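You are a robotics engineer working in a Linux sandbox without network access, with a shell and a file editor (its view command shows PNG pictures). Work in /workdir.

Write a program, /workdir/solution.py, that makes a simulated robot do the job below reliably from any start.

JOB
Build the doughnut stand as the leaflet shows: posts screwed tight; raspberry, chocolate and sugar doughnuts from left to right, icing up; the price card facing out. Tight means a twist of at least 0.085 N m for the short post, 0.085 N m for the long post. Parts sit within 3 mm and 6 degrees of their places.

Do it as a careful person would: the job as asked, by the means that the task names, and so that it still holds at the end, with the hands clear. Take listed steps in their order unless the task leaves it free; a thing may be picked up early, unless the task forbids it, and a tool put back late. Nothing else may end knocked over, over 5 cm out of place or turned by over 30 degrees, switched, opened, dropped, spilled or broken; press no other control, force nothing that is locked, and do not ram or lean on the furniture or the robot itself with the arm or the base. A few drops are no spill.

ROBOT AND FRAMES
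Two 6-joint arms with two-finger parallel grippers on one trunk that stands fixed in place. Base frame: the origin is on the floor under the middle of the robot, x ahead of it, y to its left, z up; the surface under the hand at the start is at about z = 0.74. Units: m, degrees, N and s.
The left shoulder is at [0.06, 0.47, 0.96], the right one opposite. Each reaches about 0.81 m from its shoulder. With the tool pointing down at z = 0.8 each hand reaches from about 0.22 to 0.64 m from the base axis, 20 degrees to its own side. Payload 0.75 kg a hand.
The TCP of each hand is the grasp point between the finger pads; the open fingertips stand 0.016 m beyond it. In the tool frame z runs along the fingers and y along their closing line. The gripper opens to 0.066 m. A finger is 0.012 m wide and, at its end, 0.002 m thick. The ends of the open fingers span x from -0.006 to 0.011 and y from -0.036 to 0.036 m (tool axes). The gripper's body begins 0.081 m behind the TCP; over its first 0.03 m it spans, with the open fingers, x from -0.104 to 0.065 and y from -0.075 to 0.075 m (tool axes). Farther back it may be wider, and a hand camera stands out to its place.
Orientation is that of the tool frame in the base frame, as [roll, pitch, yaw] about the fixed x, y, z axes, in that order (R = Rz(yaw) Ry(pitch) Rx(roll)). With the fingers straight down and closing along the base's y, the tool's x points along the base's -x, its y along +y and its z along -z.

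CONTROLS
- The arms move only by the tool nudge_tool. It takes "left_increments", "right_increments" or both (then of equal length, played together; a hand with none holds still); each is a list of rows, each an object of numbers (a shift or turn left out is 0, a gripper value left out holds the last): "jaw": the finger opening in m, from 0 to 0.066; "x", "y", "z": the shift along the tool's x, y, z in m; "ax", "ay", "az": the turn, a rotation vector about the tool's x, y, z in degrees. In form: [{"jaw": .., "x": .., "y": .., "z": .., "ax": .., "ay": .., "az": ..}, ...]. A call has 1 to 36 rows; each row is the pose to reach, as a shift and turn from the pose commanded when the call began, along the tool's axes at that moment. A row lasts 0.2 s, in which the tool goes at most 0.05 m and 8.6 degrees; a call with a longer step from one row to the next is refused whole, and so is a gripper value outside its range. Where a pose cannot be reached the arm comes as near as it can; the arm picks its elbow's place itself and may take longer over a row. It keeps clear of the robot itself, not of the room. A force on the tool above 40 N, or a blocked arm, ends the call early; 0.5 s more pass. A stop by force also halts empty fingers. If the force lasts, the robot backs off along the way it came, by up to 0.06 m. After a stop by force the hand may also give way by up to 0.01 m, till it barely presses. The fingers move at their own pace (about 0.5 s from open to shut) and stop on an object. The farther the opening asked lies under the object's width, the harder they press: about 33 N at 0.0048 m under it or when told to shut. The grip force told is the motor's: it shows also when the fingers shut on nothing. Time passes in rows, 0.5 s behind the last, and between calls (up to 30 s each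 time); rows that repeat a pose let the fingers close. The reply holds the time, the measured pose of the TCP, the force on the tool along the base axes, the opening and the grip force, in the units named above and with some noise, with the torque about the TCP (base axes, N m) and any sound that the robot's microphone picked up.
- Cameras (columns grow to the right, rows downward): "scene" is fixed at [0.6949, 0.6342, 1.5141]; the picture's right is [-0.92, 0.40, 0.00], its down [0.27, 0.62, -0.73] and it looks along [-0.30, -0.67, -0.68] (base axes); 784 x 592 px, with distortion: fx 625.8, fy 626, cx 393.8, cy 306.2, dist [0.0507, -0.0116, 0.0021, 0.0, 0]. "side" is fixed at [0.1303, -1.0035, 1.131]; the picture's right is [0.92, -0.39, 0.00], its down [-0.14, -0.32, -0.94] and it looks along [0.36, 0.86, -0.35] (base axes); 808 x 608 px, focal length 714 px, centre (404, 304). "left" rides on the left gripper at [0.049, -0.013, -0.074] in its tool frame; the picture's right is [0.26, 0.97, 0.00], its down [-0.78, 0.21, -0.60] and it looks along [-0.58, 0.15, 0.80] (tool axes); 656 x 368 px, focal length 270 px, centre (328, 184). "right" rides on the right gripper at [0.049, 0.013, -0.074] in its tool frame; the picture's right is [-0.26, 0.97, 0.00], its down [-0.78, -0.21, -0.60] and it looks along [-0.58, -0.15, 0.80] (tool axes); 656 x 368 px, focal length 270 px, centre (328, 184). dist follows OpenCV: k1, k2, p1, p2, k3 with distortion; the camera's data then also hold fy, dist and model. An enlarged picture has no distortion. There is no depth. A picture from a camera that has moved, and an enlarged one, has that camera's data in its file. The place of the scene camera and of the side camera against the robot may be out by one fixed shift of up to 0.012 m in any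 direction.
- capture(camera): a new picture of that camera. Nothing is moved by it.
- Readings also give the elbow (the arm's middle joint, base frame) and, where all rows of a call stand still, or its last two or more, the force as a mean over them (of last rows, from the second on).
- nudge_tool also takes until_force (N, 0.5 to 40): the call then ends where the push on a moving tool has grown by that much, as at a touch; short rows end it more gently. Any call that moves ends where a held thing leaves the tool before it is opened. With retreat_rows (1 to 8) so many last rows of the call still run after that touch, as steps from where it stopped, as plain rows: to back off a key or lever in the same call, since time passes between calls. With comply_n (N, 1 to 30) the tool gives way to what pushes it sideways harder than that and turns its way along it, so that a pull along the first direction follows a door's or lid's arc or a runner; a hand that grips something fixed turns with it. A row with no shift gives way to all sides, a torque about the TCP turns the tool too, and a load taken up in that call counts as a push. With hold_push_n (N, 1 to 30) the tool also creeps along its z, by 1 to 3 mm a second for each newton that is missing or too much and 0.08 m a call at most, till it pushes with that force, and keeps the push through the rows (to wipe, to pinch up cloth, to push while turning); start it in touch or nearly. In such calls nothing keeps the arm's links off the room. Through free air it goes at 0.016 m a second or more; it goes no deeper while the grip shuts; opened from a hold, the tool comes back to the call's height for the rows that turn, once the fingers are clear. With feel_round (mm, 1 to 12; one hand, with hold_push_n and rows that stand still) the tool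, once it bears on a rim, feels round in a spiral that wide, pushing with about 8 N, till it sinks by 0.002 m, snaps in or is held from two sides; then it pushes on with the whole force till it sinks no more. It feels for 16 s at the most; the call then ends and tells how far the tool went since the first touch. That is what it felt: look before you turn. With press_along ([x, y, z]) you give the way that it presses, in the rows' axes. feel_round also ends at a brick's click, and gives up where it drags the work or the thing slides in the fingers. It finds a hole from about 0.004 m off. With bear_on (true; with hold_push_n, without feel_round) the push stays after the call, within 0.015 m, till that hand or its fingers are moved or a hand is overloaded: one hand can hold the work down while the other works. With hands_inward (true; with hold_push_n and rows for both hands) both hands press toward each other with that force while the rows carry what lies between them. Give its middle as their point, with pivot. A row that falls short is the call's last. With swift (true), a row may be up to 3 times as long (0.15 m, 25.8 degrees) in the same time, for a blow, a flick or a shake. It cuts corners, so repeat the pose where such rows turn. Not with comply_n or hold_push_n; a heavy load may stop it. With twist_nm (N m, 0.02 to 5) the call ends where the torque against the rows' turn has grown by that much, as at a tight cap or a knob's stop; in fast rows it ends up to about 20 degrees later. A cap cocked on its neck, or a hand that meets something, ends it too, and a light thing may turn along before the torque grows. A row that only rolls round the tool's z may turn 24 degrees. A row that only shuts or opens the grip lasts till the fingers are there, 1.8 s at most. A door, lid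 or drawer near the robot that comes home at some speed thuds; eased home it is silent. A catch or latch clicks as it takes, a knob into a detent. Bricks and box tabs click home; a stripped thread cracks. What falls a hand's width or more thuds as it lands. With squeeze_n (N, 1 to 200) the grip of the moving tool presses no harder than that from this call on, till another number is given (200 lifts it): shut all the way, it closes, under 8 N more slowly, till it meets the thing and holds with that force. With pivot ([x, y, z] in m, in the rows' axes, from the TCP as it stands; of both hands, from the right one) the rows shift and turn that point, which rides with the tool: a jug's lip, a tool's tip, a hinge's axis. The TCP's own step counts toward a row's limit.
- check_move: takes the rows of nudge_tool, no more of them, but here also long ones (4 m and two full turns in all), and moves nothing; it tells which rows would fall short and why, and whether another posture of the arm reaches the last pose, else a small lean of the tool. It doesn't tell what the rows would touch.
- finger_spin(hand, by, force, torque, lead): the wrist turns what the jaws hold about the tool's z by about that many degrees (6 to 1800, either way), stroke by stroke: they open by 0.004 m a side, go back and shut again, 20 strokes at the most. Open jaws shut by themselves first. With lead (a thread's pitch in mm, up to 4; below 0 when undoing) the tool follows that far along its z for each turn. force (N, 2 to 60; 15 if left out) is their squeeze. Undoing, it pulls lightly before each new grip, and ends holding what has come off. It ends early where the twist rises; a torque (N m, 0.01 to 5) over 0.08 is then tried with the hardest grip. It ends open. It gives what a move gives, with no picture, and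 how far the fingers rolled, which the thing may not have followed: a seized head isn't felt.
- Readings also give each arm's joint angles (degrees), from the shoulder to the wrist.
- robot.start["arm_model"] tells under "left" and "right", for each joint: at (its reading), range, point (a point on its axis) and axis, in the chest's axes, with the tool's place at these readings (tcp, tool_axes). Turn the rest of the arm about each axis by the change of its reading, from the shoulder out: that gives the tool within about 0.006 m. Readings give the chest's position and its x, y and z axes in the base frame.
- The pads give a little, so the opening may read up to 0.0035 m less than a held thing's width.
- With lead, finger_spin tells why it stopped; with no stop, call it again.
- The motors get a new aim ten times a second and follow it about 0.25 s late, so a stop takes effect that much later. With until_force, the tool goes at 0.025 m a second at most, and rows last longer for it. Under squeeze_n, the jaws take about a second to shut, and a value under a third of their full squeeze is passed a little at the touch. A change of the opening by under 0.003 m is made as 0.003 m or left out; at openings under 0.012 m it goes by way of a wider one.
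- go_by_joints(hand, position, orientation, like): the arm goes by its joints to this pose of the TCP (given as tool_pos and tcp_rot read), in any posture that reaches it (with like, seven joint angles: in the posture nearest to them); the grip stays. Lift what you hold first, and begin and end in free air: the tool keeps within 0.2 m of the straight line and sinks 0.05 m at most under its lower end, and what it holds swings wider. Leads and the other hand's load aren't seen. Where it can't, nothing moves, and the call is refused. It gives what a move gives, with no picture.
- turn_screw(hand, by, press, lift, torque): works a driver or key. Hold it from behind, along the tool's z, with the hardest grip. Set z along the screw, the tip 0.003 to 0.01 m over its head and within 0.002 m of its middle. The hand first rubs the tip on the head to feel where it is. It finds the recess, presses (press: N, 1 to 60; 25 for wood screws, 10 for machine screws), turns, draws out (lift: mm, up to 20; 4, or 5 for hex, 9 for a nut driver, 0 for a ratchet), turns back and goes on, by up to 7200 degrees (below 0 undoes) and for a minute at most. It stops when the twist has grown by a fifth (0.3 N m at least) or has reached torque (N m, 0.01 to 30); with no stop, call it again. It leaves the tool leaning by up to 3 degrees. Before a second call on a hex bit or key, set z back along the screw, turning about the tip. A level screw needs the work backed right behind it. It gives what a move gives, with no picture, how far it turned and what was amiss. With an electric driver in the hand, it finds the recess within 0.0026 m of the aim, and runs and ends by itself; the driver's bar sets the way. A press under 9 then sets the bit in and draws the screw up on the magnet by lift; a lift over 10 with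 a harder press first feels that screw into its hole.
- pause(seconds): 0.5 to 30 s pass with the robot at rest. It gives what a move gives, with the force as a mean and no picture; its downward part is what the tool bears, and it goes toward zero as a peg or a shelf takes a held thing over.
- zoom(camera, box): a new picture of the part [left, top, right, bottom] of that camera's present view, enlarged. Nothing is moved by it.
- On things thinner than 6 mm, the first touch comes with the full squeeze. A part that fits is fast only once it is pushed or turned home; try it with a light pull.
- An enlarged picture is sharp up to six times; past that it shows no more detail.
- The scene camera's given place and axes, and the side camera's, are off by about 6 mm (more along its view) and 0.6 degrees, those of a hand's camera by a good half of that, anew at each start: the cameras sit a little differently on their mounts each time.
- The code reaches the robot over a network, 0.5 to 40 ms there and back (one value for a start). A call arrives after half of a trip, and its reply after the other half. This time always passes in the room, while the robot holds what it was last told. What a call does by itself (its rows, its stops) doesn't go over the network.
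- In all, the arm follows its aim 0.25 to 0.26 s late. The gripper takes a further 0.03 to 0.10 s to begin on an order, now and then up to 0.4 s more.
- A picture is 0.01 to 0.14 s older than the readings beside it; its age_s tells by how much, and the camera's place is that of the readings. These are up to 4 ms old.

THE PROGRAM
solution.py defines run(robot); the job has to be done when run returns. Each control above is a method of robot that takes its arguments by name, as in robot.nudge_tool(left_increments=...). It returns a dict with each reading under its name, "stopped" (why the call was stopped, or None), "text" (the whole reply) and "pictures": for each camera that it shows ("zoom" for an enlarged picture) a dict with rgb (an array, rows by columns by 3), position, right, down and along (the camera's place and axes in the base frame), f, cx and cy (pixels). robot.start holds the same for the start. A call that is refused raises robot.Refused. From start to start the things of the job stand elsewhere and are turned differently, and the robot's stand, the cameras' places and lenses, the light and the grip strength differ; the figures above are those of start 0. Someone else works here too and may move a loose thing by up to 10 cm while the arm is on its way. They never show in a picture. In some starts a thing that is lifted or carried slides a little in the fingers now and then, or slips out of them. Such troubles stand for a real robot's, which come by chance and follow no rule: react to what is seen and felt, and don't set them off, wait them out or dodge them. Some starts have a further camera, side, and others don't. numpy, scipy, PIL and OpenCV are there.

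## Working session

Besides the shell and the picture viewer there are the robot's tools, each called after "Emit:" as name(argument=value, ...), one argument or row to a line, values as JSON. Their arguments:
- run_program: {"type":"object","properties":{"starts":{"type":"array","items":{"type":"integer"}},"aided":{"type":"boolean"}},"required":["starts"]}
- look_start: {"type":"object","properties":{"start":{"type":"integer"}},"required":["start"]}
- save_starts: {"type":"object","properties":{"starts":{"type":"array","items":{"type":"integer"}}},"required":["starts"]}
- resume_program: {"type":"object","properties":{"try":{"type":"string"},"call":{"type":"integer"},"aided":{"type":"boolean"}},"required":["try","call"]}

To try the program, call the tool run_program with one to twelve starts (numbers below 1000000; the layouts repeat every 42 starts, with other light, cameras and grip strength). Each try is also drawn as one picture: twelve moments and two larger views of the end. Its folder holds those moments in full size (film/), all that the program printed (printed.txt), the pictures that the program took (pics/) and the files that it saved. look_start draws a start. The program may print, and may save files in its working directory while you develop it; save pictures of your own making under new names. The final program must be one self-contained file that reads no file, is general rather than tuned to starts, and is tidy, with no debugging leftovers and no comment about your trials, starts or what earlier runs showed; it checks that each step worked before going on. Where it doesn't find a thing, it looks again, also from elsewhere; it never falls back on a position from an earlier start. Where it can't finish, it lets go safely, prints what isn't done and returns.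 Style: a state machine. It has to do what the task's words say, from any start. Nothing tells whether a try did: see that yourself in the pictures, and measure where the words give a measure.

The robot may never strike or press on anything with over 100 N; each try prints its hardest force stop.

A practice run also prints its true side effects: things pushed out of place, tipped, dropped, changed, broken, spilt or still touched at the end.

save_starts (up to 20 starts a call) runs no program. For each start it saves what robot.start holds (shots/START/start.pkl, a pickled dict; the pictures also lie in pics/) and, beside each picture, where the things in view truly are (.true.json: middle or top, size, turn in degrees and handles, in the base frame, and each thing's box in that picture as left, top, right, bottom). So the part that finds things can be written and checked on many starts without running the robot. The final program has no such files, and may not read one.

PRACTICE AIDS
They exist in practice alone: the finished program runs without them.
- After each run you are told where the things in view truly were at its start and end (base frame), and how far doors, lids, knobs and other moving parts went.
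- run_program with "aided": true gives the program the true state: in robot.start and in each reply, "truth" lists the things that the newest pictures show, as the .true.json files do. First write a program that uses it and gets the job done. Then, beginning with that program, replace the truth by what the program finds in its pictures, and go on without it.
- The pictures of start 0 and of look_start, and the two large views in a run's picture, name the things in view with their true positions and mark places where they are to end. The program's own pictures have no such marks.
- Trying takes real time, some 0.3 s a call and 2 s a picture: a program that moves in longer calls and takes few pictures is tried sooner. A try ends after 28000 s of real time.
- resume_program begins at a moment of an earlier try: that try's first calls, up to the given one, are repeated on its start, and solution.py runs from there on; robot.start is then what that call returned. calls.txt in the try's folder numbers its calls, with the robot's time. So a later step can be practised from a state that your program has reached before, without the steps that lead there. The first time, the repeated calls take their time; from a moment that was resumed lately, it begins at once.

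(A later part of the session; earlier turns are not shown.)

```bash
cd /workdir && cat src/70_skills* src/80_machine*
```

```text
# ---------------------------------------------------------------- looking, taking and putting
HOVER, CARD_HOVER = 0.035, 0.033
LEAST_SUPPORT = 0.45                    # the share of a part's outline that has to show where it is thought to be
PECKS = 0.001 * np.array([0.0, 1.4, -1.4, 0.0, 2.8, -2.8, 0.7, -0.7, 4.2, -4.2])
CARD_TRIES = 0.001 * np.array([(0.0, 1.5), (0.0, 2.5), (0.8, 2.0), (-0.8, 2.0), (1.6, 1.5), (-1.6, 1.5), (0.4, 3.0), (-0.4, 3.0)])
TIGHT, POST_SQUEEZE = 0.085, 30         # N m, N
PROOF_TWISTS = 10 * (TIGHT,) + 3 * (0.07,) + 3 * (0.055,)   # a weak grip slips before the wrist feels the whole twist


class Fitter:
    """The two arms at the bench, and the moves that the job is made of."""

    def __init__(self, robot):
        self.arms = [Arm(robot, "left"), Arm(robot, "right")]
        self.bench = Bench(self.arms)
        self.stand = self.bench.stand
        self.arm = self.arms[0]     # the arm at work; the other one is parked
        self.thing = None           # the part in its hand
        self.held = None            # that part's pose in the tool frame
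        self.mishap = None          # the place where the hand last lost or missed a part

    # ---- getting about
    def park(self, arm):
        place = np.r_[arm.shoulder[:2] + (0.20, -0.10 * arm.side), 1.05]
        goal = arm.joints_for(pose(place, tool_rotation(-20 * arm.side)))
        if np.abs(goal - arm.q).max() > 6:
            travel(arm, goal, self.bench.obstacles() + [BLANKET], 0.22)

    def use(self, arm):
        for other in self.arms:
            if other is not arm:
                self.park(other)
        self.arm = arm

    def go(self, tool):
        travel(self.arm, self.arm.joints_for(tool), self.bench.obstacles())

    def back_off(self, way, most):
        """Draws the hand back the given way, as far as the arm can."""
        for distance in np.arange(most, 0.005, -0.01):
            path = self.arm.line_path(self.arm.tool, shifted(self.arm.tool, distance * way), 0.03)
            if path is not None:
                return self.arm.follow(path, learn=False)

    def look_at(self, target, distance, cover=(), **how):
        """A list with the view of the target from this far off, or an empty one if the arm cannot get there."""
        obstacles = self.bench.obstacles() + list(cover)
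        goal = viewpoint(self.arm, np.asarray(target), distance, obstacles, **how)
        if goal is None:
            return []
        travel(self.arm, goal, obstacles)
        return [self.arm.look()]

    def look_around(self, target, distance, cover=(), tilt=10):
        """Views of the target from up to three sides."""
        self.use(nearest_arm(self.arms, target))
        return [view for turn in (-60, 0, 60) for view in self.look_at(target, distance, cover, turn=turn, least_tilt=tilt)]

    # ---- finding things
    def survey(self, shift):
        """Looks the whole table over with both hands, calibrating them the first time."""
        views = []
        for arm in self.arms:
            self.use(arm)
            if arm.jaw < 0.06:
                self.park(arm)
                arm.grip(WIDE_OPEN)
            for x, y in SURVEY_SPOTS:
                views += self.look_at((x + shift[0], -arm.side * y + shift[1], TABLE), 0.38, [BLANKET])
            if arm not in self.stand.tips:
                views += self.calibrate(views)
        atlas, bench = Atlas(views), self.bench
        if bench.holder is not None:
            self.find_base(self.stand.pose, atlas)
        bench.read(atlas)
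        if not all(bench.twists):
            for place in [bench.rack[:3, 3]] + [self.stand.place(STUDS[1])] * all(bench.built):
                views += self.look_around(place + 0.06 * UP, 0.24, [BLANKET], tilt=20)
            bench.read_posts(Atlas(views))
        for thing in list(bench.things):
            if thing.is_round and not bench.lies_flat(thing):
                self.study(thing)
        self.search(views)

    def search(self, views):
        """Seeks the parts that are missing, with a closer look at the base and at where the last mishap was."""
        missing = [kind for kind in KINDS if kind != "card" for _ in range(self.bench.missing(kind))]
        if missing:
            for place in [self.stand.pose[:3, 3]] + [self.mishap] * (self.mishap is not None):
                views = views + self.look_around(place, 0.27, [BLANKET], tilt=0)
        for kind in missing:
            for thing in self.bench.seek(kind, views):
                if self.study(thing):
                    self.bench.things.append(thing)
                    break

    def study(self, thing):
        """Finds from several sides how a part lies that may lean on something; tells whether it shows clearly."""
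        found, support = thing.fit_fallen(self.look_around(thing.middle, 0.2))
        if support < LEAST_SUPPORT:
            return False
        floor = self.bench.floor_at(found[:3, 3])
        thing.pose = levelled(found, floor) if lean(found[:3, 2]) < 3.0 and abs(found[2, 3] - floor) < 0.005 else found
        return True

    def calibrate(self, views):
        first = self.stand.pose is None
        guess, score = spot_slab(Atlas(views)) if first else (self.stand.pose, 1.0)
        if score < 0.3:
            raise Setback("the base is not in sight")
        obstacles, views = self.bench.obstacles(), []
        for q in calibration_poses(self.arm, guess, obstacles, 8):
            travel(self.arm, q, obstacles)
            views.append(self.arm.look())
        self.stand.calibrate_on(views, guess, moved=first)
        return views

    def find_base(self, guess, atlas=None):
        """Measures the base's pose anew, from several sides if need be."""
        if atlas is not None:
            spotted, score = spot_slab(atlas)
            guess = spotted if score > 0.3 else guess
        for distance, turn in ((0.28, 0), (0.34, 70), (0.34, -70), (0.40, 0)):
            for view in self.look_at(guess[:3, 3], distance, [BLANKET], turn=turn):
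                found = self.stand.locate(view, guess)
                if found is not None:
                    self.stand.pose = levelled(found, MARBLE)
                    return
        raise Setback("the base is not in sight")

    def see_base(self, view):
        """The base's pose from this view or, if that shows too little of it, from another look and back here."""
        seen, q, known = self.stand.track(view), self.arm.q, self.stand.pose
        if seen is not None:
            return seen
        glance = plan_glance(self.arm, self.bench)
        if glance is not None:
            self.go(glance)
            seen = self.stand.track(self.arm.look())
        if seen is None:
            self.find_base(known)
            seen = self.stand.pose
            if np.max(flat_distance(apply(known, STUDS), apply(seen, STUDS))) > 0.004:
                raise Setback("the base is not where it was")
        travel(self.arm, q, self.bench.obstacles())
        return seen

    def measure(self, thing, views, rough):
        """Fits a part to the views; gives how far from its last known place it lies."""
        if thing.is_round and self.bench.lies_flat(thing):
            thing.pose = pose(np.r_[thing.place[:2], self.bench.floor_at(thing.place)])
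            spread = (0.01, 0.01, 0.0001, 0.01, 0.01, 0.01)
        elif thing.is_round:
            spread = (0.01, 0.01, 0.0005, 1.0, 1.0, 0.01)
        elif thing.kind == "card":
            spread = (0.01, 0.01, 0.001, 3.0, 0.5, 6.0)
        else:
            spread = (0.006, 0.006, 0.0015, 2.0, 2.0, 0.01)
        found, support = thing.fit(views, thing.pose, spread, rough)
        if support < LEAST_SUPPORT:
            raise Setback(f"a {thing.kind} is not where it was")
        moved, thing.pose = flat_distance(found[:3, 3], thing.place), found
        return moved

    def measure_held(self, view):
        """Looks how the part lies in the fingers; gives by how much (degrees) it has swung there."""
        if self.thing.kind == "card":
            return 0.0
        found, support = self.thing.fit_held(view, self.held)
        if support < 0.5:
            return 0.0
        swing = lean(found[:3, 2] @ self.held[:3, :3])
        self.hold(self.thing, found)
        return swing

    # ---- taking and letting go
    def hold(self, thing, held):
        self.thing, self.held = thing, held
        self.arm.load = None if thing is None else apply(held, thing.hull_points())

    def is_gripping(self, thing):
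        return thing.grip_range[0] < self.arm.opening < thing.grip_range[1]

    def pick(self, arm, thing, rotation):
        """Takes a part and lifts it; False if it lay elsewhere than thought, so that the grip needs a new plan."""
        self.use(arm)
        arm.jaw, views, known = thing.open_jaw, [], thing.pose
        if not thing.is_round:
            facing = heading(thing.pose[:3, 1]) if thing.kind == "card" else arm.bearing(thing.place)
            for aside in (0, 50) if thing.kind == "card" else (50,):
                views += self.look_at(apply(thing.pose, 0.7 * thing.height * UP), 0.17, least_tilt=10,
                                      turn=wrap(arm.bearing(thing.place) - facing + aside))
        self.go(thing.grip_pose(rotation) @ pose((0.0, 0.0, -APPROACH)))
        views.append(arm.look())
        if self.measure(thing, views, rough=True) > 0.008:
            return False
        if thing.kind == "card":
            rotation = rot_z(heading(thing.pose[:3, 0]) - heading(known[:3, 0])) @ rotation
        arm.line(thing.grip_pose(rotation) @ pose((0.0, 0.0, -0.028)))
        self.measure(thing, views[:-1] + [arm.look()], rough=False)
        grip = thing.grip_pose(rotation)
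        arm.line(grip @ pose((0.0, 0.0, -0.008)), 0.03)
        arm.line(grip, 0.01)
        arm.settle(grip, level=0.001, tries=3)
        arm.grip(0.0, thing.squeeze, rows=9 if thing.kind in FLAVOURS else 5)
        if not self.is_gripping(thing):
            raise Setback(f"the fingers missed the {thing.kind}")
        self.hold(thing, thing.in_grip(arm.tool))
        self.bench.things.remove(thing)
        arm.line(shifted(arm.tool, (0.025 if thing.is_round else 0.038) * UP), 0.03)
        self.check_hold()
        self.measure_held(arm.look())
        return True

    def check_hold(self):
        if not self.is_gripping(self.thing):
            raise Setback(f"the {self.thing.kind} slipped out of the fingers")

    def let_go(self):
        """Opens the fingers and draws the hand back."""
        self.arm.grip(self.thing.release_jaw, self.thing.squeeze, rows=4)
        self.hold(None, None)
        self.arm.line(self.arm.tool @ pose((0.0, 0.0, -0.035)))

    def lower(self, entry, depth, point=None, give=0.0033):
        """Lowers the hand from above the entry pose till it is depth under it or held up; gives how far under it got."""
        arm, point = self.arm, self.held[:3, 3] if point is None else point
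        arm.line(shifted(entry, 0.008 * UP), 0.03)
        arm.line(shifted(entry, 0.002 * UP), 0.01)
        arm.settle(shifted(entry, 0.002 * UP), point, level=0.0005)
        return self.press(entry, 0.0005, depth, point, 0.0015, give)

    def press(self, entry, start, depth, point, step, give=0.0033):
        for aim in np.r_[np.arange(start, depth, step), depth]:
            self.arm.line(shifted(entry, -aim * UP), 0.012, learn=False)
            sunk = apply(entry, point)[2] - apply(self.arm.tool, point)[2]
            if aim - sunk > give:
                break
        self.check_hold()
        return sunk

    def play(self, tool, point):
        """How far a point of the held part follows when the hand is moved to and fro along its closing line."""
        places = []
        for side in (1, -1, 0):
            self.arm.line(tool @ pose((0.0, 0.003 * side, 0.0)), 0.012, learn=False)
            places.append(apply(self.arm.tool, point))
        return abs((places[0] - places[1]) @ tool[:3, 1])

    # ---- moving things on the table
    def set_down(self, spot):
        cost, tool = plan_put(self.arm, self.bench, self.thing, self.held, spot, HOVER, on_stand=False, caution=0.3)
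        if tool is None:
            raise Setback(f"there is no room to set the {self.thing.kind} down")
        self.go(shifted(tool, HOVER * UP))
        self.check_hold()
        self.arm.line(shifted(tool, 0.008 * UP), 0.03)
        self.press(tool, -0.003, 0.0, self.held[:3, 3], 0.003)
        self.thing.pose = levelled(self.arm.tool @ self.held, spot[2, 3])
        self.thing.moves += 1
        self.bench.things.insert(0, self.thing)
        self.let_go()

    def put_aside(self):
        """Sets the held part down on a free spot, so that it can be taken with a better grip."""
        spots = Spots(self.bench, self.thing, nearest_arm(self.arms, self.stand.pose[:3, 3]))
        spot = spots.best(self.arm, self.held, tries=30)[1]
        if spot is None:
            raise Setback(f"there is no spot for the {self.thing.kind}")
        self.set_down(spot)

    def free_hand(self):
        """Sets down whatever the hand still holds: the card on its holder, any other part on a free spot."""
        if self.thing is not None and self.is_gripping(self.thing):
            self.back_off(UP, 0.12)
            if self.thing.kind == "card":
                self.set_down(self.bench.holder @ pose((0.0, 0.0, HOLDER_FLOOR)))
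            else:
                self.put_aside()

    def ferry(self, thing, arm, rotation, spot):
        """Moves a part to a spot, having seen that the spot is bare."""
        self.use(arm)
        around = apply(spot, lathe([(radius, 0.005) for radius in (0.01, 0.02, 0.03)], 12))
        for view in self.look_at(spot[:3, 3], 0.25):
            if flat_distance(spot[:3, 3], thing.place) > 0.08 and view.sample(view.ground, view.project(around[None])).mean() < 0.6:
                raise Setback("a spot that seemed free is taken")
        if self.pick(arm, thing, rotation):
            self.set_down(spot)

    def drag(self, arm, grip, shift):
        """Pulls the base along the table by one of its studs."""
        self.use(arm)
        arm.jaw, before = 0.03, self.stand.pose
        self.go(shifted(grip, 0.05 * UP))
        grip = self.see_base(arm.look()) @ inverse(before) @ grip
        arm.line(shifted(grip, 0.008 * UP), 0.03)
        arm.line(grip, 0.01)
        arm.settle(grip, tries=3)
        arm.grip(0.0, rows=5)
        arm.haul(shift)
        arm.grip(0.0, rows=2)
        made = arm.tool[:3, 3] - grip[:3, 3]
        arm.grip(0.03)
        arm.line(shifted(arm.tool, 0.04 * UP))
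        stud = min(STUDS, key=lambda stud: flat_distance(apply(before, stud), grip[:3, 3]))
        centres, turns = dragged(planar(before[:3, 3]), planar(before[:3, 0]), planar(stud), planar(made) / DRAG_STEP / 20)
        self.stand.pose = pose((centres[-1].real, centres[-1].imag, MARBLE), rot_z(np.angle(turns[-1], deg=True)))
        self.find_base(self.stand.pose)
        if np.max(flat_distance(apply(before, STUDS), self.stand.place(STUDS))) < 0.005:
< truncated lines 311-441 >
...2)
        self.arm.settle(tool, self.held[:3, 3], level=0.0006, height=0.002, tries=6)
        self.check_hold()
        self.bench.built[stud].append(self.thing.kind)
        self.let_go()

    def thread_ring(self, stud):
        local, over = self.ring_seat(stud)
        seat = self.hover_over(local, over + 0.015)
        tool = pose(seat[:3, 3] - self.arm.tool[:3, :3] @ self.held[:3, 3], self.arm.tool[:3, :3])
        entry = shifted(tool, (MARBLE + local[2] + over + 0.004 - seat[2, 3]) * UP)
        self.arm.line(entry, 0.02)
        self.arm.settle(entry, self.held[:3, 3], level=0.001, height=0.002, tries=3)
        self.arm.line(shifted(tool, 0.009 * UP), 0.035)
        self.lay_ring(stud, seat[:3, 3])

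    def read_stack(self, stud):
        """Counts the doughnuts on a post from straight above; gives the top one, with its pose on the stand."""
        built = self.bench.built[stud]
        eye = self.stand.place(STUDS[stud] + (DISC_HEIGHT + POST_LENGTHS[POSTS[stud]] + 0.105) * UP)
        plan = plan_overhead(self.arms, self.bench, eye, self.arm)
        if plan is None:
            raise Setback("no hand can look down the post")
        self.use(plan[0])
        self.arm.jaw = WIDE_OPEN
        self.go(plan[1])
        view = self.arm.look()
        base, known = self.see_base(view), len(built) - 2
        count, ring = top_ring(view, base @ pose(STUDS[stud] + DISC_HEIGHT * UP), range(max(1, known - 1), known + 2))
        built[2:] = [FLAVOURS[stud]] * count
        if ring is not None:
            ring.pose = levelled(inverse(base) @ ring.pose, DISC_HEIGHT + RING_HEIGHT * (count - 1))
        return ring

    def retake_ring(self, stud, ring):
        """Grips the top doughnut of a stack, given its pose on the stand; gives the base's pose as seen from there."""
        built, local = self.bench.built[stud], ring.pose
        ring.pose = self.stand.pose @ local
        built.pop()
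        plan = plan_regrip(self.arms, self.bench, ring, self.arm)
        built.append(ring.kind)
        if plan is None:
            return None
        arm, grip = plan
        self.use(arm)
        self.go(grip @ pose((0.0, 0.0, -0.04)))
        base = self.see_base(arm.look())
        grip, ring.pose = shifted(grip, apply(base, local[:3, 3]) - ring.place), base @ local
        arm.line(grip @ pose((0.0, 0.0, -0.008)), 0.03)
        arm.line(grip, 0.01)
        arm.settle(grip, level=0.001, height=0.0015, tries=4)
        arm.grip(0.0, ring.squeeze, rows=9)
        if not self.is_gripping(ring):
            raise Setback("the fingers missed the doughnut on its post")
        built.pop()
        self.hold(ring, ring.in_grip(arm.tool))
        return base

    def see_card(self):
        """The card as it shows at its slot, or None."""
        card = Thing("card", self.stand.pose @ pose(SLOT))
        self.arm.jaw = WIDE_OPEN
        found, support = card.fit(self.look_around(card.middle, 0.2), card.pose, (0.002, 0.001, 0.005, 8.0, 4.0, 1.0))
        return Thing("card", found) if support > LEAST_SUPPORT else None

    def square_card(self):
        """Presses the card's lower edge on to the marble, which sets it square in the fingers, and sees how it then lies."""
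        arm, places = self.arm, [SLOT + (x, 0.003, 0.0) for x in STUDS[::2, 0]]
        place = cheapest((self.plan_seat(place, 0.02)[0], place) for place in places)[1]
        if place is None:
            raise Setback("there is no room to set the card square")
        seat = self.hover_over(place, 0.02)
        self.press(seat @ inverse(self.held), -0.008, 0.008, PAD, 0.003, give=0.0045)
        self.thing.pose = levelled(arm.tool @ self.held, seat[2, 3])
        held = self.thing.in_grip(arm.tool)
        arm.line(shifted(arm.tool, 0.018 * UP), 0.02, learn=False)
        self.hold(self.thing, held @ pose((card_slide(arm.look(), held), 0.0, 0.0)))

    def insert_card(self):
        """Puts one corner into the slot first, slides it to the slot's end, and then lets the card down level."""
        arm = self.arm
        for aside, beyond in CARD_TRIES:
            self.square_card()
            mouth = shifted(self.hover_over(SLOT, CARD_HOVER), BRASS[2] * UP)
            end = np.sign((arm.shoulder - mouth[:3, 3]) @ mouth[:3, 0])
            corner, middle = np.array([end * CARD[0] / 2, 0.0, 0.0]), self.held[:3, 3]

            def tool(outward, depth, slant):
                card = mouth @ pose(corner + (end * outward, aside, -depth), rot_y(end * slant)) @ pose(-corner)
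                return card @ inverse(self.held)

            if self.lower(tool(-0.0025, 0.0, 7.0), 0.005, apply(self.held, corner)) > 0.0025:
                for slant in (7.0, 4.0, 2.0, 0.0):
                    arm.line(tool(beyond, 0.004, slant), 0.01, learn=False)
                sunk = self.press(tool(0.0, 0.0, 0.0), 0.005, 0.007, middle, 0.002)
                if sunk > 0.004 and self.play(tool(0.0, sunk - 0.001, 0.0), middle) < 0.004:
                    if self.press(tool(0.0, 0.0, 0.0), 0.008, BRASS[2] + 0.001, middle, 0.002) > BRASS[2] - 0.0025:
                        self.bench.card_in_slot = True
                        self.let_go()
                        return
            arm.line(shifted(arm.tool, 0.02 * UP), 0.02, learn=False)
        raise Setback("the card does not go into its slot")


# ---------------------------------------------------------------- the state machine
class State(Enum):
    SURVEY = auto()
    TIDY = auto()
    PLACE_BASE = auto()
    DISCS = auto()
    POSTS = auto()
    DOUGHNUTS = auto()
    CENTRE = auto()
    CARD = auto()
    INSPECT = auto()
    RECOVER = auto()
    DONE = auto()


MOST_STEPS, MOST_SETBACKS = 200, 10
RING_TOLERANCES = (0.0014, 0.0016, 0.0019, 0.0022, np.inf)
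SURVEY_SHIFTS = ((0.0, 0.0), (0.04, 0.05), (-0.04, -0.05), (0.04, -0.05), (-0.04, 0.05))


class Job:
    """Each state does one step of the leaflet and gives the state that follows."""

    def __init__(self, robot):
        self.robot, self.fitter = robot, Fitter(robot)
        self.bench, self.stand = self.fitter.bench, self.fitter.stand
        self.surveys = 0
        self.states = {State.SURVEY: self.survey, State.TIDY: self.tidy, State.PLACE_BASE: self.place_base,
                       State.DISCS: self.discs, State.POSTS: self.posts, State.DOUGHNUTS: self.doughnuts,
                       State.CENTRE: self.centre, State.CARD: self.card, State.INSPECT: self.inspect,
                       State.RECOVER: self.recover}

    def work(self):
        state, setbacks = State.SURVEY, 0
        for _ in range(MOST_STEPS):
            try:
                state = self.states[state]()
            except (Setback, self.robot.Refused) as setback:
                print(f"Setback in {state.name}: {setback}")
                state, setbacks = State.RECOVER, setbacks + 1
            if state is State.DONE or setbacks > MOST_SETBACKS:
                break
        self.finish()

    def next_step(self):
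        built = self.bench.built
        if self.fitter.thing is None and any(not thing.setbacks for thing in self.bench.strays()):
            return State.TIDY
        if not any(built) and out_of_reach(planar(self.stand.pose[:3, 3]), planar(self.stand.pose[:3, 0]), self.bench.leaflet) > 0:
            return State.PLACE_BASE
        if not all(built):
            return State.DISCS
        if not all(self.bench.twists):
            return State.POSTS
        if self.bench.unchecked is not None and self.fitter.thing is None:
            return State.CENTRE
        if any(self.bench.wanted(flavour) > 0 for flavour in FLAVOURS):
            return State.DOUGHNUTS
        return State.INSPECT if self.bench.card_in_slot else State.CARD

    def fetch(self, kind, local, hover):
        """Works towards having a part in the hand that can fit it; tells whether that is now so."""
        fitter, bench = self.fitter, self.bench
        if fitter.thing is not None:
            return True
        things, target = bench.loose(kind), self.stand.pose @ pose(local)
        if not things:
            raise Setback(f"no {kind} is in sight")
        cost, choice = cheapest((cost, (arm, thing, rotation)) for arm in fitter.arms for thing in things
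                                for cost, rotation in [plan_fitting(arm, bench, thing, target, hover)])
        receiver, ferry = nearest_arm(fitter.arms, target[:3, 3]), None
        if choice is None:
            ferry = plan_detour(fitter.arms, bench, things, receiver)
            if ferry is None:
                raise Setback(f"no {kind} can be brought to the stand")
        elif things[0].is_round and not choice[1].moves and cost > best_fitting(receiver, bench, things[0], target, hover) + 4.0:
            ferry = cheapest((cost, (thing, *plan)) for thing in things if not thing.moves
                             for cost, plan in [plan_ferry(fitter.arms, bench, thing, receiver)] if plan)[1]
        if ferry is None:
            return fitter.pick(*choice)
        fitter.ferry(*ferry)
        return False

    def survey(self):
        self.surveys += 1
        self.fitter.survey(SURVEY_SHIFTS[(self.surveys - 1) % len(SURVEY_SHIFTS)])
        return self.next_step()

    def tidy(self):
        """Sets a part that has fallen back on the table, the right way up; one that no hand can take is left for later."""
        arms, thing = self.fitter.arms, next(thing for thing in self.bench.strays() if not thing.setbacks)
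        ferry = plan_detour(arms, self.bench, [thing], nearest_arm(arms, self.stand.pose[:3, 3]))
        if ferry is None:
            thing.setbacks += 1
        else:
            self.fitter.ferry(*ferry)
        return self.next_step()

    def place_base(self):
        arm, grip, shift, in_the_way, lane = plan_drag(self.fitter.arms, self.bench)
        if not in_the_way:
            self.fitter.drag(arm, grip, shift)
            return self.next_step()
        thing = in_the_way[0]
        plan = plan_ferry(self.fitter.arms, self.bench, thing, nearest_arm(self.fitter.arms, lane[-1]), lane)[1]
        if plan is None:
            raise Setback(f"a {thing.kind} cannot be taken out of the base's way")
        self.fitter.ferry(thing, *plan)
        return self.next_step()

    def discs(self):
        stud = self.bench.built.index([])
        if self.fetch("disc", STUDS[stud], STUD_HEIGHT + 0.02):
            self.fitter.fit_disc(stud)
        return self.next_step()

    def posts(self):
        stud = next(stud for stud in (1, 0, 2) if not self.bench.twists[stud])
        if len(self.bench.built[stud]) > 1:
            self.fitter.tighten(stud)
        elif self.fetch(POSTS[stud], STUDS[stud] + THREAD_START * UP, 0.024):
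            self.fitter.stand_post(stud)
        return self.next_step()

    def doughnuts(self):
        stud = next(stud for stud in range(3) if self.bench.wanted(FLAVOURS[stud]) > 0)
        local, over = self.fitter.ring_seat(stud)
        if self.fetch(FLAVOURS[stud], local, over + 0.015):
            self.bench.unchecked = stud
            self.fitter.thread_ring(stud)
        return self.next_step()

    def centre(self):
        """Looks at the doughnut that went on last, and shifts it till it lies round its post's middle."""
        fitter, stud = self.fitter, self.bench.unchecked
        for tolerance in RING_TOLERANCES:
            ring = fitter.read_stack(stud)
            offset = 0.0 if ring is None else flat_distance(ring.place, STUDS[stud])
            if offset <= tolerance:
                break
            middle = STUDS[stud] + ring.place[2] * UP
            base = fitter.retake_ring(stud, ring)
            if base is None:
                break
            fitter.lay_ring(stud, apply(base, middle))
        self.bench.unchecked = None
        return self.next_step()

    def card(self):
        if self.fetch("card", SLOT, CARD_HOVER):
            self.fitter.insert_card()
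        return self.next_step()

    def inspect(self):
        """Checks that the card sits home and that each stack is still whole and true."""
        fitter, bench = self.fitter, self.bench
        fitter.find_base(self.stand.pose)
        card = fitter.see_card()
        bench.card_in_slot = card is not None and card.place[2] < MARBLE + 0.003 and lean(card.pose[:3, 2]) < 6.0
        if card is None:
            raise Setback("the card does not show in its slot")
        if not bench.card_in_slot:
            bench.things.append(card)
            return self.next_step()
        for stud in range(3):
            ring = fitter.read_stack(stud)
            if bench.wanted(FLAVOURS[stud]) > 0:
                return State.SURVEY
            bench.offsets[stud] = flat_distance(ring.place, STUDS[stud])
        bench.inspected = True
        return State.DONE

    def recover(self):
        fitter, arm = self.fitter, self.fitter.arm
        arm.take_reading(self.robot.pause(seconds=1.0))
        if fitter.thing is not None and fitter.is_gripping(fitter.thing):
            fitter.back_off(UP, 0.12)
            fitter.find_base(self.stand.pose)
            fitter.thing.setbacks += 1
            if fitter.thing.setbacks % 2 == 0 and fitter.thing.kind != "card":
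                fitter.put_aside()
            return self.next_step()
        fitter.mishap = np.r_[arm.tool[:2, 3], TABLE + 0.02]
        fitter.hold(None, None)
        arm.grip(max(arm.jaw, arm.opening + 0.012 if arm.opening < 0.05 else WIDE_OPEN))
        fitter.back_off(-arm.tool[:3, 2], 0.04)
        return State.SURVEY

    def finish(self):
        """Sets down what is still held, takes the hands away, and tells what is not done."""
        fitter = self.fitter
        for step in (fitter.free_hand, *(lambda arm=arm: fitter.park(arm) for arm in fitter.arms)):
            try:
                step()
            except (Setback, self.robot.Refused) as setback:
                print(f"Setback at the end: {setback}")
        print("\n".join(f"Not done: {fault}." for fault in self.faults()) or "The doughnut stand is built.")

    def faults(self):
        bench = self.bench
        for stud, flavour in enumerate(FLAVOURS):
            if not bench.built[stud]:
                yield f"the {flavour} place has no disc"
            if not bench.twists[stud]:
                yield f"the {flavour} place has no tight post"
            elif bench.twists[stud] < TIGHT:
                yield f"the post of the {flavour} place was felt to hold only {bench.twists[stud]} N m"
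            if bench.wanted(flavour) > 0:
                yield f"{bench.wanted(flavour)} {flavour} doughnuts are not on their post"
            if bench.offsets[stud] > 0.003:
                yield f"the top {flavour} doughnut lies off its post's middle"
        if not bench.card_in_slot:
            yield "the price card is not in its slot"
        if not bench.inspected:
            yield "the last inspection"


def run(robot):
    Job(robot).work()
```

```bash
cd /workdir && sed -n 308,445p src/70_skills.py
```

```text
        self.stand.pose = pose((centres[-1].real, centres[-1].imag, MARBLE), rot_z(np.angle(turns[-1], deg=True)))
        self.find_base(self.stand.pose)
        if np.max(flat_distance(apply(before, STUDS), self.stand.place(STUDS))) < 0.005:
            raise Setback("the base does not follow the pull")

    # ---- fitting the parts
    def plan_seat(self, local, hover):
        return plan_put(self.arm, self.bench, self.thing, self.held, self.stand.pose @ pose(local), hover, caution=0.3)

    def hover_over(self, local, hover):
        """Brings the held part over its place on the stand and looks; gives the part's pose there, as now seen."""
        for _ in range(3):
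            tool = self.plan_seat(local, hover)[1]
            if tool is None:
                raise Setback(f"there is no room to fit the {self.thing.kind}")
            seat = inverse(self.stand.pose) @ tool @ self.held
            self.go(shifted(tool, (hover + local[2] - seat[2, 3]) * UP))
            self.check_hold()
            view = self.arm.look()
            if self.measure_held(view) < 2.5:
                break
        return self.see_base(view) @ seat

    def seek_stud(self, entry, depth, caught, give):
        """Lowers the held part on to a stud, wiping to and fro if it is held up; gives how far it sank."""
        point = self.held[:3, 3]
        sunk = self.lower(entry, depth, give=give)
        if sunk < caught:
            self.play(shifted(entry, -(sunk + 0.002) * UP), point)
            sunk = self.press(entry, sunk + 0.002, max(depth, sunk + 0.002), point, 0.0015, give)
        return sunk

    def fit_disc(self, stud):
        for peck in PECKS:
            seat = self.hover_over(STUDS[stud], STUD_HEIGHT + 0.02)
            entry = shifted(seat, STUD_HEIGHT * UP) @ inverse(self.held) @ pose((peck, 0.0, 0.0))
            if (self.seek_stud(entry, 0.0065, 0.004, 0.0033) > 0.004
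                    and self.press(entry, 0.009, STUD_HEIGHT, self.held[:3, 3], 0.003) > 0.013):
                self.bench.built[stud].append("disc")
                self.let_go()
                return
            self.arm.line(shifted(entry, 0.01 * UP), 0.02, learn=False)
        raise Setback("the disc does not go on to its stud")

    def stands_over(self, seat):
        """Whether the held part shows upright and over this place."""
        self.measure_held(self.arm.look())
        part = self.arm.tool @ self.held
        return flat_distance(part[:3, 3], seat[:3, 3]) < 0.0045 and lean(part[:3, 2]) < 6.0

    def stand_post(self, stud):
        """Sets a post on its stud, where the thread begins."""
        for peck in PECKS:
            seat = self.hover_over(STUDS[stud] + THREAD_START * UP, 0.024)
            entry = shifted(seat, (STUD_HEIGHT - THREAD_START) * UP) @ inverse(self.held)
            entry = shifted(entry, peck * np.cross(entry[:3, 1], UP))
            sunk = self.seek_stud(entry, 0.008, 0.003, 0.0026)
            if (0.0005 < sunk < 0.006 and self.play(shifted(entry, (0.0012 - sunk) * UP), self.held[:3, 3]) < 0.0018
                    and self.stands_over(seat)):
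                self.arm.line(shifted(entry, -(sunk + 0.001) * UP), 0.012, learn=False)
                self.bench.built[stud].append(self.thing.kind)
                self.let_go()
                return
            self.arm.line(shifted(entry, 0.01 * UP), 0.02, learn=False)
        raise Setback("the post does not go on to its stud")

    def take_post(self, place):
        """Opens the fingers, turns the wrist all the way back, and grips the post afresh."""
        arm = self.arm
        arm.grip(0.03, rows=4)
        arm.settle(pose(place, tool_rotation(heading(-arm.tool[:3, 0]))), level=0.002, height=0.003, tries=2)
        arm.roll(-150 - arm.side * arm.q[5])
        grip = pose(place, tool_rotation(heading(-arm.tool[:3, 0])))
        arm.settle(grip, level=0.001, height=0.0015, tries=3)
        arm.grip(0.0, POST_SQUEEZE, rows=5)
        if not 0.011 < arm.opening < 0.016:
            raise Setback("the fingers missed the post on its stud")
        return grip

    def reach_for_post(self, stud):
        """Brings the open fingers round the top of a post that stands on its stud; gives the tool's place."""
        post = Thing(POSTS[stud], self.stand.pose @ pose(STUDS[stud] + THREAD_START * UP))
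        self.use(nearest_arm(self.arms, post.place))
        arm, obstacles = self.arm, self.bench.obstacles()
        arm.jaw = post.open_jaw
        grips = [post.grip_pose(tool_rotation(arm.bearing(post.place) + turn)) for turn in range(-140, 141, 20)]
        above = cheapest((awkwardness(arm, [tool], arm.jaw, obstacles) + 6 * unseen_marble(arm, tool, self.stand), tool)
                         for tool in (shifted(grip, 0.03 * UP) for grip in grips))[1]
        if above is None:
            raise Setback("no hand can stand upright over the post")
        self.go(above)
        view = arm.look()
        post.pose = self.see_base(view) @ pose(STUDS[stud] + THREAD_START * UP)
        place = post.grip_pose(above[:3, :3])[:3, 3] - 0.005 * UP
        self.measure(post, [view], rough=True)
        arm.line(pose(place, above[:3, :3]), 0.03)
        return place

    def tighten(self, stud):
        """Runs a post down its thread, twists it till the fingers slip, and measures the twist that it withstands."""
        place, bench = self.reach_for_post(stud), self.bench
        arm = self.arm
        while bench.turns[stud] < THREAD_TURNS:
            grip = self.take_post(place - bench.turns[stud] * THREAD_PITCH * UP)
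            arm.line(shifted(grip, -0.001 * UP), 0.012, learn=False)
            for _ in range(4):
                arm.roll(75)
                bench.turns[stud] += 75 / 360
                if bench.turns[stud] > THREAD_TURNS or flat_distance(arm.tool[:3, 3], place) > 0.004:
                    break
        place = place - THREAD_TURNS * THREAD_PITCH * UP
        for twist in PROOF_TWISTS:
            self.take_post(place)
            if not arm.roll(50, pace=5, twist_nm=twist):
                bench.twists[stud] = twist
                break
        for _ in range(3):
            self.take_post(place)
            arm.roll(35, pace=2.5)
        arm.grip(0.036, rows=4)
        arm.line(pose(place + 0.04 * UP, arm.tool[:3, :3]))
        if not bench.twists[stud]:
            raise Setback("the post does not come tight")

    def ring_seat(self, stud):
        """Where on the stand the next doughnut is to lie, and how far over that it clears the post."""
        height = self.bench.stack_top(stud) - MARBLE
        return STUDS[stud] + height * UP, DISC_HEIGHT + POST_LENGTHS[POSTS[stud]] - height

    def lay_ring(self, stud, place):
        """Lets the held doughnut go a little over this place, centred as well as the arm can."""
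        rotation = self.arm.tool[:3, :3]
        tool = pose(place + 0.003 * UP - rotation @ self.held[:3, 3], rotation)
        self.arm.line(tool, 0.012)
        self.arm.settle(tool, self.held[:3, 3], level=0.0006, height=0.002, tries=6)
        self.check_hold()
        self.bench.built[stud].append(self.thing.kind)
        self.let_go()
```

```bash
cd /workdir && cat runs/038_start14/trace.txt | grep -v "veins\|   fit\|== call\|find_base\|roll" | head -80; cat dev/hook.py
```

```text
0s c0 v-1 survey
29s c21 v8 calibrate
78s c39 v16 calibrated 1.36 8
113s c59 v25 calibrate
154s c77 v33 calibrated 1.41 16
154s c77 v33 bench {'disc': 3, 'card': 1, 'raspberry': 3, 'chocolate': 4, 'sugar': 3, 'short post': 0, 'long post': 0} base [514.5  37.9] -80
175s c84 v36 posts ['long post', 'short post', 'short post'] [[], [], []]
180s c85 v36 study False sugar [ 668.  -408.   754.6] lean 0 to 0 {'name': 'mini sugar doughnut', 'centre': [0.667, -0.405, 0.755], 'size': [0.056, 0.053, 0.021], 'yaw': 96.0, 'tilt': 12, 'foot_top_z': [0.738, 0.772]}
180s c85 v36 drag right [-40.   0.   0.] tilt 20
205s c105 v37    hauled [529.4 -49.9 791.9] [21.2, 3.2, -7.7] 0.0053
211s c110 v38    base [502.3  34.1] -86
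211s c110 v38 drag right [-69.3  40.    0. ] tilt 20
236s c133 v39    hauled [496.3 -30.6 790.6] [9.4, -1.0, -7.7] 0.0053
243s c138 v40    base [480.1  54.9] -93
243s c138 v40 drag right [-27.5  47.6   0. ] tilt 20
260s c152 v41    hauled [467.7  13.3 792. ] [-6.9, -18.4, -10.2] 0.0053
265s c157 v42    base [460.3 101.2] -99
265s c157 v42 drag left [-30.  52.   0.] tilt 20
291s c172 v43    hauled [441.8  65.3 790.3] [4.7, -15.7, -12.6] 0.0053
297s c177 v44    base [445.2 153. ] -107
297s c177 v44 pick left disc [460. 344. 740.] tilt 0 az 40
303s c181 v46 PRINT Setback in DISCS: a disc is not where it was
303s c181 v46    at measure < pick < fetch < discs < work
308s c184 v46 survey
360s c224 v65 bench {'disc': 3, 'card': 1, 'raspberry': 3, 'chocolate': 4, 'sugar': 3, 'short post': 0, 'long post': 0} base [444.9 152.6] -107
378s c231 v68 posts ['long post', 'short post', 'short post'] [[], [], []]
382s c232 v68 study False sugar [ 668.  -408.   754.8] lean 0 to 0 {'name': 'mini sugar doughnut', 'centre': [0.667, -0.405, 0.755], 'size': [0.056, 0.053, 0.021], 'yaw': 96.0, 'tilt': 12, 'foot_top_z': [0.738, 0.772]}
382s c232 v68 pick left disc [508. 428. 740.] tilt 0 az 10
393s c241 v71    held disc [-1.7  0.2  1.4] [-0.1  0.2 -0. ] s1.00
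393s c241 v71    picked True 0.0554 32.8
393s c241 v71 fit_disc 0
396s c242 v71 STOP stopped in row 6 (left hand): the held thing left the tool; the commanded pose is now the measured one
396s c242 v71 PRINT Setback in DISCS: the left arm was stopped: stopped in row 6 (left hand): the held thing left the tool; the commanded pose is now the measured one
396s c242 v71    at send < send < follow < glide < travel < go < hover_over < fit_disc < discs < work
401s c246 v71 survey
456s c287 v90 bench {'disc': 3, 'card': 1, 'raspberry': 3, 'chocolate': 4, 'sugar': 3, 'short post': 0, 'long post': 0} base [445.1 152.7] -107
473s c294 v93 posts ['long post', 'short post', 'short post'] [[], [], []]
478s c295 v93 study False sugar [ 668.  -408.   754.4] lean 0 to 0 {'name': 'mini sugar doughnut', 'centre': [0.667, -0.405, 0.755], 'size': [0.056, 0.053, 0.021], 'yaw': 96.0, 'tilt': 12, 'foot_top_z': [0.738, 0.772]}
478s c295 v93 pick left disc [512. 432. 740.] tilt 0 az -0
491s c306 v95 STOP stopped in row 5 (left hand): the held thing left the tool; the commanded pose is now the measured one
491s c306 v95 PRINT Setback in DISCS: the left arm was stopped: stopped in row 5 (left hand): the held thing left the tool; the commanded pose is now the measured one
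491s c306 v95    at send < send < follow < line < pick < fetch < discs < work
496s c310 v95 survey
552s c351 v114 bench {'disc': 3, 'card': 1, 'raspberry': 3, 'chocolate': 4, 'sugar': 3, 'short post': 0, 'long post': 0} base [445.  152.5] -107
570s c358 v117 posts ['long post', 'short post', 'short post'] [[], [], []]
574s c359 v117 study False sugar [ 668.  -408.   755.2] lean 0 to 0 {'name': 'mini sugar doughnut', 'centre': [0.667, -0.405, 0.755], 'size': [0.056, 0.053, 0.021], 'yaw': 96.0, 'tilt': 12, 'foot_top_z': [0.738, 0.772]}
574s c359 v117 pick left disc [512. 432. 740.] tilt 0 az -0
585s c368 v120    held disc [-1.8  0.1  1.6] [-0.1  0.3 -0. ] s1.00
585s c368 v120    picked True 0.0564 33.2
585s c368 v120 fit_disc 0
588s c369 v120 DROP disc [507.9 286.9 858.9]
592s c372 v120 PRINT Setback in DISCS: dropped on purpose
592s c372 v120    at send < follow < glide < travel < go < hover_over < fit_disc < discs < work
597s c376 v120 survey
649s c415 v139 bench {'disc': 3, 'card': 1, 'raspberry': 3, 'chocolate': 4, 'sugar': 3, 'short post': 0, 'long post': 0} base [445.  152.3] -107
667s c422 v142 posts ['long post', 'short post', 'short post'] [[], [], []]
671s c423 v142 study False sugar [ 668. -408.  755.] lean 0 to 0 {'name': 'mini sugar doughnut', 'centre': [0.667, -0.405, 0.755], 'size': [0.056, 0.053, 0.021], 'yaw': 96.0, 'tilt': 12, 'foot_top_z': [0.738, 0.772]}
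671s c423 v142 study False disc [512.  296.  744.5] lean 0 to 0 {'name': 'slate disc', 'centre': [0.504, 0.295, 0.76], 'size': [0.058, 0.058, 0.009], 'yaw': 174.0, 'tilt': 36, 'foot_top_z': [0.736, 0.785]}
671s c423 v142 pick left disc [512. 296. 740.] tilt 0 az 70
676s c425 v143 PRINT Setback in DISCS: a disc is not where it was
676s c425 v143    at measure < pick < fetch < discs < work
680s c428 v143 survey
733s c467 v162 bench {'disc': 3, 'card': 1, 'raspberry': 3, 'chocolate': 4, 'sugar': 3, 'short post': 0, 'long post': 0} base [444.9 152.5] -107
750s c474 v165 posts ['long post', 'short post', 'short post'] [[], [], []]
755s c475 v165 study False sugar [ 668. -408.  755.] lean 0 to 0 {'name': 'mini sugar doughnut', 'centre': [0.667, -0.405, 0.755], 'size': [0.056, 0.053, 0.021], 'yaw': 96.0, 'tilt': 12, 'foot_top_z': [0.738, 0.772]}
755s c475 v165 study False disc [512.  296.  744.5] lean 0 to 0 {'name': 'slate disc', 'centre': [0.504, 0.295, 0.76], 'size': [0.058, 0.058, 0.009], 'yaw': 174.0, 'tilt': 36, 'foot_top_z': [0.736, 0.785]}
755s c475 v165 pick left disc [512. 296. 740.] tilt 0 az 70
759s c477 v166 PRINT Setback in DISCS: a disc is not where it was
759s c477 v166    at measure < pick < fetch < discs < work
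764s c480 v166 survey
816s c519 v185 bench {'disc': 3, 'card': 1, 'raspberry': 3, 'chocolate': 4, 'sugar': 3, 'short post': 0, 'long post': 0} base [445.1 152.7] -107
834s c526 v188 posts ['long post', 'short post', 'short post'] [[], [], []]
838s c527 v188 study False sugar [ 668.  -408.   754.8] lean 0 to 0 {'name': 'mini sugar doughnut', 'centre': [0.667, -0.405, 0.755], 'size': [0.056, 0.053, 0.021], 'yaw': 96.0, 'tilt': 12, 'foot_top_z': [0.738, 0.772]}
838s c527 v188 study False disc [512.  296.  744.5] lean 0 to 0 {'name': 'slate disc', 'centre': [0.504, 0.295, 0.76], 'size': [0.058, 0.058, 0.009], 'yaw': 174.0, 'tilt': 36, 'foot_top_z': [0.736, 0.785]}
838s c527 v188 pick left disc [512. 296. 740.] tilt 0 az 70
843s c529 v189 PRINT Setback in DISCS: a disc is not where it was
843s c529 v189    at measure < pick < fetch < discs < work
847s c532 v189 survey
899s c571 v208 bench {'disc': 3, 'card': 1, 'raspberry': 3, 'chocolate': 4, 'sugar': 3, 'short post': 0, 'long post': 0} base [445.2 153.4] -107
916s c578 v211 posts ['long post', 'short post', 'short post'] [[], [], []]


# ================= dev hook
import pickle, time, traceback, sys
np.set_printoptions(precision=1, suppress=True, linewidth=250)
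LOG, TAG, TRACE, NOW = [], [""], [], dict(t=0.0, n=0, truth=None)


class Logged:
    def __init__(self, robot):
        self._r, self.start, self.Refused = robot, robot.start, robot.Refused

    def __getattr__(self, name):
        def call(**kw):
            reply = getattr(self._r, name)(**kw)
            NOW["n"] += 1
            NOW["t"] = reply.get("t", NOW["t"])
            slim = {k: v for k, v in reply.items() if k not in ("pictures", "truth", "text")}
            if reply.get("truth"): NOW["truth"] = reply["truth"]
            if reply.get("sound"): say("SOUND", reply["sound"])
            if reply.get("stopped") and "torque grew" not in reply["stopped"]: say("STOP", reply["stopped"][:110])
            LOG.append(dict(kind="call", n=NOW["n"], name=name, kw=kw, reply=slim, truth=reply.get("truth")))
            return reply
        return call


def nviews(): return sum(e["kind"] == "view" for e in LOG)
def say(*a): TRACE.append(f"{NOW['t']:.0f}s c{NOW['n']} v{nviews() - 1} " + " ".join(str(x) for x in a))
def mm(T): return to_twist(T) * [1e3, 1e3, 1e3, 1, 1, 1]
def note(**kw): LOG.append(dict(kind="note", view=nviews() - 1, **kw))
_view_init = View.__init__


def _logged_view(self, picture, arm=None):
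    tint = arm.table_tint if arm else None
    _view_init(self, picture, arm)
    self.index = nviews()
    LOG.append(dict(kind="view", index=self.index, meta={k: v for k, v in picture.items() if k != "rgb"}, tag=TAG[0], tint=tint,
                    png=cv2.imencode(".png", self.rgb[..., ::-1])[1].tobytes(),
                    hand=arm and arm.hand, q=arm and arm.q.copy(), opening=arm and arm.opening, errors=arm and arm.errors.copy()))


View.__init__ = _logged_view


def wrap_call(owner, name, before=None, after=None, tag=False):
    if owner is not None and not hasattr(owner, name): return
    f = globals()[name] if owner is None else getattr(owner, name)
    def g(*a, **k):
        old = TAG[0]
        if tag: TAG[0] = name
        try:
            if before: before(*a, **k)
            r = f(*a, **k)
            if after: after(r, *a, **k)
            return r
        finally: TAG[0] = old
    if owner is None: globals()[name] = g
    else: setattr(owner, name, g)


def _fit(r, t, views, guess, spread, reaches=True, **k):
    if TAG[0] != "study": say("   fit", t.kind, "held" if k.get("frame") else "", mm(inverse(guess) @ r[0]), "s%.2f" % r[1])
    note(what="fit", thing=t.kind, views=[v.index for v in views], guess=guess, found=r[0], support=r[1], held=bool(k.get("frame")), tag=TAG[0], spread=spread, reaches=reaches)
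def _veins(r, view, guess, *a, **k):
    if TAG[0] != "calibrate": say("   veins", r[1], mm(inverse(guess) @ r[0])[[0, 1, 2, 5]]); note(what="veins", guess=guess, found=r[0], n=r[1])
def _bench(r, b, atlas):
    say("bench", {k: len(b.loose(k)) for k in KINDS}, "base", b.stand.pose[:2, 3] * 1e3, round(heading(b.stand.pose[:3, 0])))
    note(what="bench", views=[v.index for v in atlas.views], **state_of(b))
def state_of(b):
    d = {k: v for k, v in vars(b).items() if k not in ("stand", "things")}
    return pickle.loads(pickle.dumps(dict(d, pose=b.stand.pose, veins=b.stand.veins, things=[(t.kind, t.pose) for t in b.things])))
wrap_call(Thing, "fit", after=_fit)
def _held(r, t, view, held):
    say("   held", t.kind, (r[0][:3, 3] - held[:3, 3]) * 1e3, mm(r[0] @ inverse(held))[3:], "s%.2f" % r[1])
    note(what="fit", thing=t.kind, views=[view.index], guess=held, found=r[0], support=r[1], held=True, tag=TAG[0])
wrap_call(Thing, "fit_held", after=_held)
wrap_call(None, "fit_veins", after=_veins)
wrap_call(Bench, "read", after=_bench)
wrap_call(Stand, "calibrate_on", after=lambda r, s, *a, **k: say("calibrated %.2f" % r, len(s.sightings)))
wrap_call(Fitter, "pick", tag=True, before=lambda f, a, t, r: say("pick", a.hand, t.kind, t.place * 1e3, "tilt %.0f az %.0f" % (lean(r[:, 2]), heading(-r[:, 0]))),
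          after=lambda r, f, a, t, rot: say("   picked", r, a.opening, a.reply[a.hand + "_grip_force"]))
wrap_call(Fitter, "press", after=lambda r, f, e, s, d, p, *a, **k: say("   press %.1f of %.1f" % (r * 1e3, d * 1e3), (apply(f.arm.tool, p) - apply(e, p))[:2] * 1e3))
wrap_call(Fitter, "play", after=lambda r, *a: say("   play %.1f" % (r * 1e3)))
wrap_call(Arm, "roll", after=lambda r, a, d, pace=20, **k: d > 0 and d != 75 and say("   roll %.0f" % d, r, k, a.tool[:3, 3] * 1e3, a.reply[a.hand + "_grip_force"]))
wrap_call(Fitter, "drag", tag=True, before=lambda f, a, g, s: say("drag", a.hand, s * 1e3, "tilt %.0f" % lean(g[:3, 2])), after=lambda r, f, *a: say("   base", f.stand.pose[:2, 3] * 1e3, round(heading(f.stand.pose[:3, 0]))))
wrap_call(Fitter, "set_down", tag=True, before=lambda f, s: say("set_down", s[:3, 3] * 1e3))
for _n in ("fit_disc", "stand_post", "tighten", "thread_ring", "insert_card", "survey", "calibrate", "find_base", "ferry", "right_post", "turn_over", "inspect"):
    wrap_call(Fitter, _n, tag=True, before=lambda f, *a, _n=_n, **k: say(_n, *[x for x in a if isinstance(x, int)]))
wrap_call(Job, "inspect", tag=True)
_print = print
def print(*a):
    _print(f"{NOW['t']:.0f}s", *a); say("PRINT", *a)
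    if sys.exc_info()[2]: say("   at", " < ".join(f.name for f in traceback.extract_tb(sys.exc_info()[2])[::-1] if f.name not in ("g", "call")))


def dev_main(body):
    def run(robot):
        try:
            body(Logged(robot))
        except Exception:
            print(traceback.format_exc(limit=-3))
        _print("calls", NOW["n"], "t", NOW["t"], "views", nviews(), "cpu", round(time.process_time()), "MB", __import__("resource").getrusage(0).ru_maxrss // 1024)
        pickle.dump(LOG, open("log.pkl", "wb")); open("trace.txt", "w").write("\n".join(TRACE) + "\n")
    return run


def snapshot(job):
    f = job.fitter
    d = state_of(job.bench); d["veins"] = None
    d["extra"] = [{k: v for k, v in vars(t).items() if k not in ("rate", "shape")} for t in job.bench.things]
    return dict(bench=d, arms=[{k: pickle.loads(pickle.dumps(getattr(a, k))) for k in ("errors", "lag_trim", "jaw", "table_tint", "command", "load")} for a in f.arms],
                arm=f.arms.index(f.arm), thing=f.thing and (f.thing.kind, f.thing.pose), held=f.held, call=NOW["n"] + NOW.get("base", 0))


def restore(robot, snap):
    robot.start = dict(robot.start, pictures={h: robot.capture(camera=h)["pictures"][h] for h in ("left", "right")})
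    job = Job(robot); f, b = job.fitter, job.bench
    d = dict(snap["bench"])
    b.stand.pose, b.stand.veins = d.pop("pose"), d.pop("veins").astype(np.float32)
    b.things = [Thing(k, p) for k, p in d.pop("things")]
    for t, e in zip(b.things, d.pop("extra", [])): vars(t).update(e)
    d.pop('racked', 0); d.pop('card_in_holder', 0)
    vars(b).update(d)
    for a, s in zip(f.arms, snap["arms"]): vars(a).update(s); b.stand.tips[a] = None
    f.arm, f.thing, f.held = f.arms[snap["arm"]], snap["thing"] and Thing(*snap["thing"]), snap["held"]
    NOW["base"] = snap["call"]; job.surveys = 1
    note(what="bench", views=[], **state_of(b))
    return job


wrap_call(Job, "next_step", after=lambda r, j: (note(what="snap", state=r.name, **snapshot(j)), say("== call", NOW["n"] + NOW.get("base", 0), r.name)))


def full(robot):
    if "SNAP" in globals():
        job = restore(robot, SNAP); survey = job.states[State.SURVEY]
        def once():
            job.states[State.SURVEY] = survey
            return job.next_step()
        job.states[State.SURVEY] = once
    else:
        job = Job(robot)
    try: job.work()
    finally: note(what="end", **state_of(job.bench))


run = dev_main(full)
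wrap_call(Arm, "haul", after=lambda r, a, s: say("   hauled", a.tool[:3, 3] * 1e3, a.reply[a.hand + "_force"], a.opening))
wrap_call(Fitter, "put_aside", tag=True, before=lambda f: say("put_aside"))


def _stack(r, f, stud):
    t = None
    if r is not None and NOW["truth"]:
        p = f.stand.place(r.place) + 0.0105 * UP
        c = [x for x in NOW["truth"] if "dough" in x["name"] and np.linalg.norm(np.array(x["centre"]) - p) < 0.013]
        refs = [x["centre"][:2] for x in NOW["truth"] if ("disc" in x["name"] or "post" in x["name"]) and flat_distance(x["centre"], p) < 0.013]
        refs += [apply(pose(np.r_[x["centre"][:2], 0], rot_z(x["yaw"])), STUDS[stud])[:2] for x in NOW["truth"] if "base" in x["name"]]
        if c and refs: t = (np.array(c[0]["centre"][:2]) - np.mean(refs, 0)) * 1e3
    say("   stack", stud, len(f.bench.built[stud]) - 2, r and r.kind, r and (f.stand.pose[:3, :3] @ (r.place - STUDS[stud]))[:2] * 1e3, "true", t)
wrap_call(Fitter, "read_stack", tag=True, after=_stack)
wrap_call(Fitter, "retake_ring", tag=True, after=lambda r, f, *a: say("   retaken", r is not None, f.arm.hand, "tilt %.0f" % lean(f.arm.tool[:3, 2]), f.arm.opening))


def true_near(p):
    c = sorted((x for x in NOW["truth"] or [] if "centre" in x), key=lambda x: np.linalg.norm(np.array(x["centre"]) - p))[:1]
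    return c and {k: v for k, v in c[0].items() if k not in ("box", "handles", "boxes")}
wrap_call(Fitter, "study", tag=True, after=lambda r, f, t: (say("study", r, t.kind, t.middle * 1e3, "lean %.0f to %.0f" % (lean(t.pose[:3, 2]), heading(t.pose[:3, 2])), true_near(t.middle)), note(what="study", thing=t.kind, found=t.pose, ok=r)))
wrap_call(Bench, "seek", after=lambda r, b, k, v: (say("seek", k, [t.middle * 1e3 for t in r]), note(what="seek", thing=k, views=[x.index for x in v], **state_of(b))))
wrap_call(Bench, "read_posts", after=lambda r, b, a: say("posts", [t.kind for t in b.things if t.kind in POSTS], b.built))
wrap_call(Fitter, "see_card", tag=True, after=lambda r, f: say("card", r and mm(inverse(f.stand.pose @ pose(SLOT)) @ r.pose)))
wrap_call(Fitter, "search", tag=True)
```

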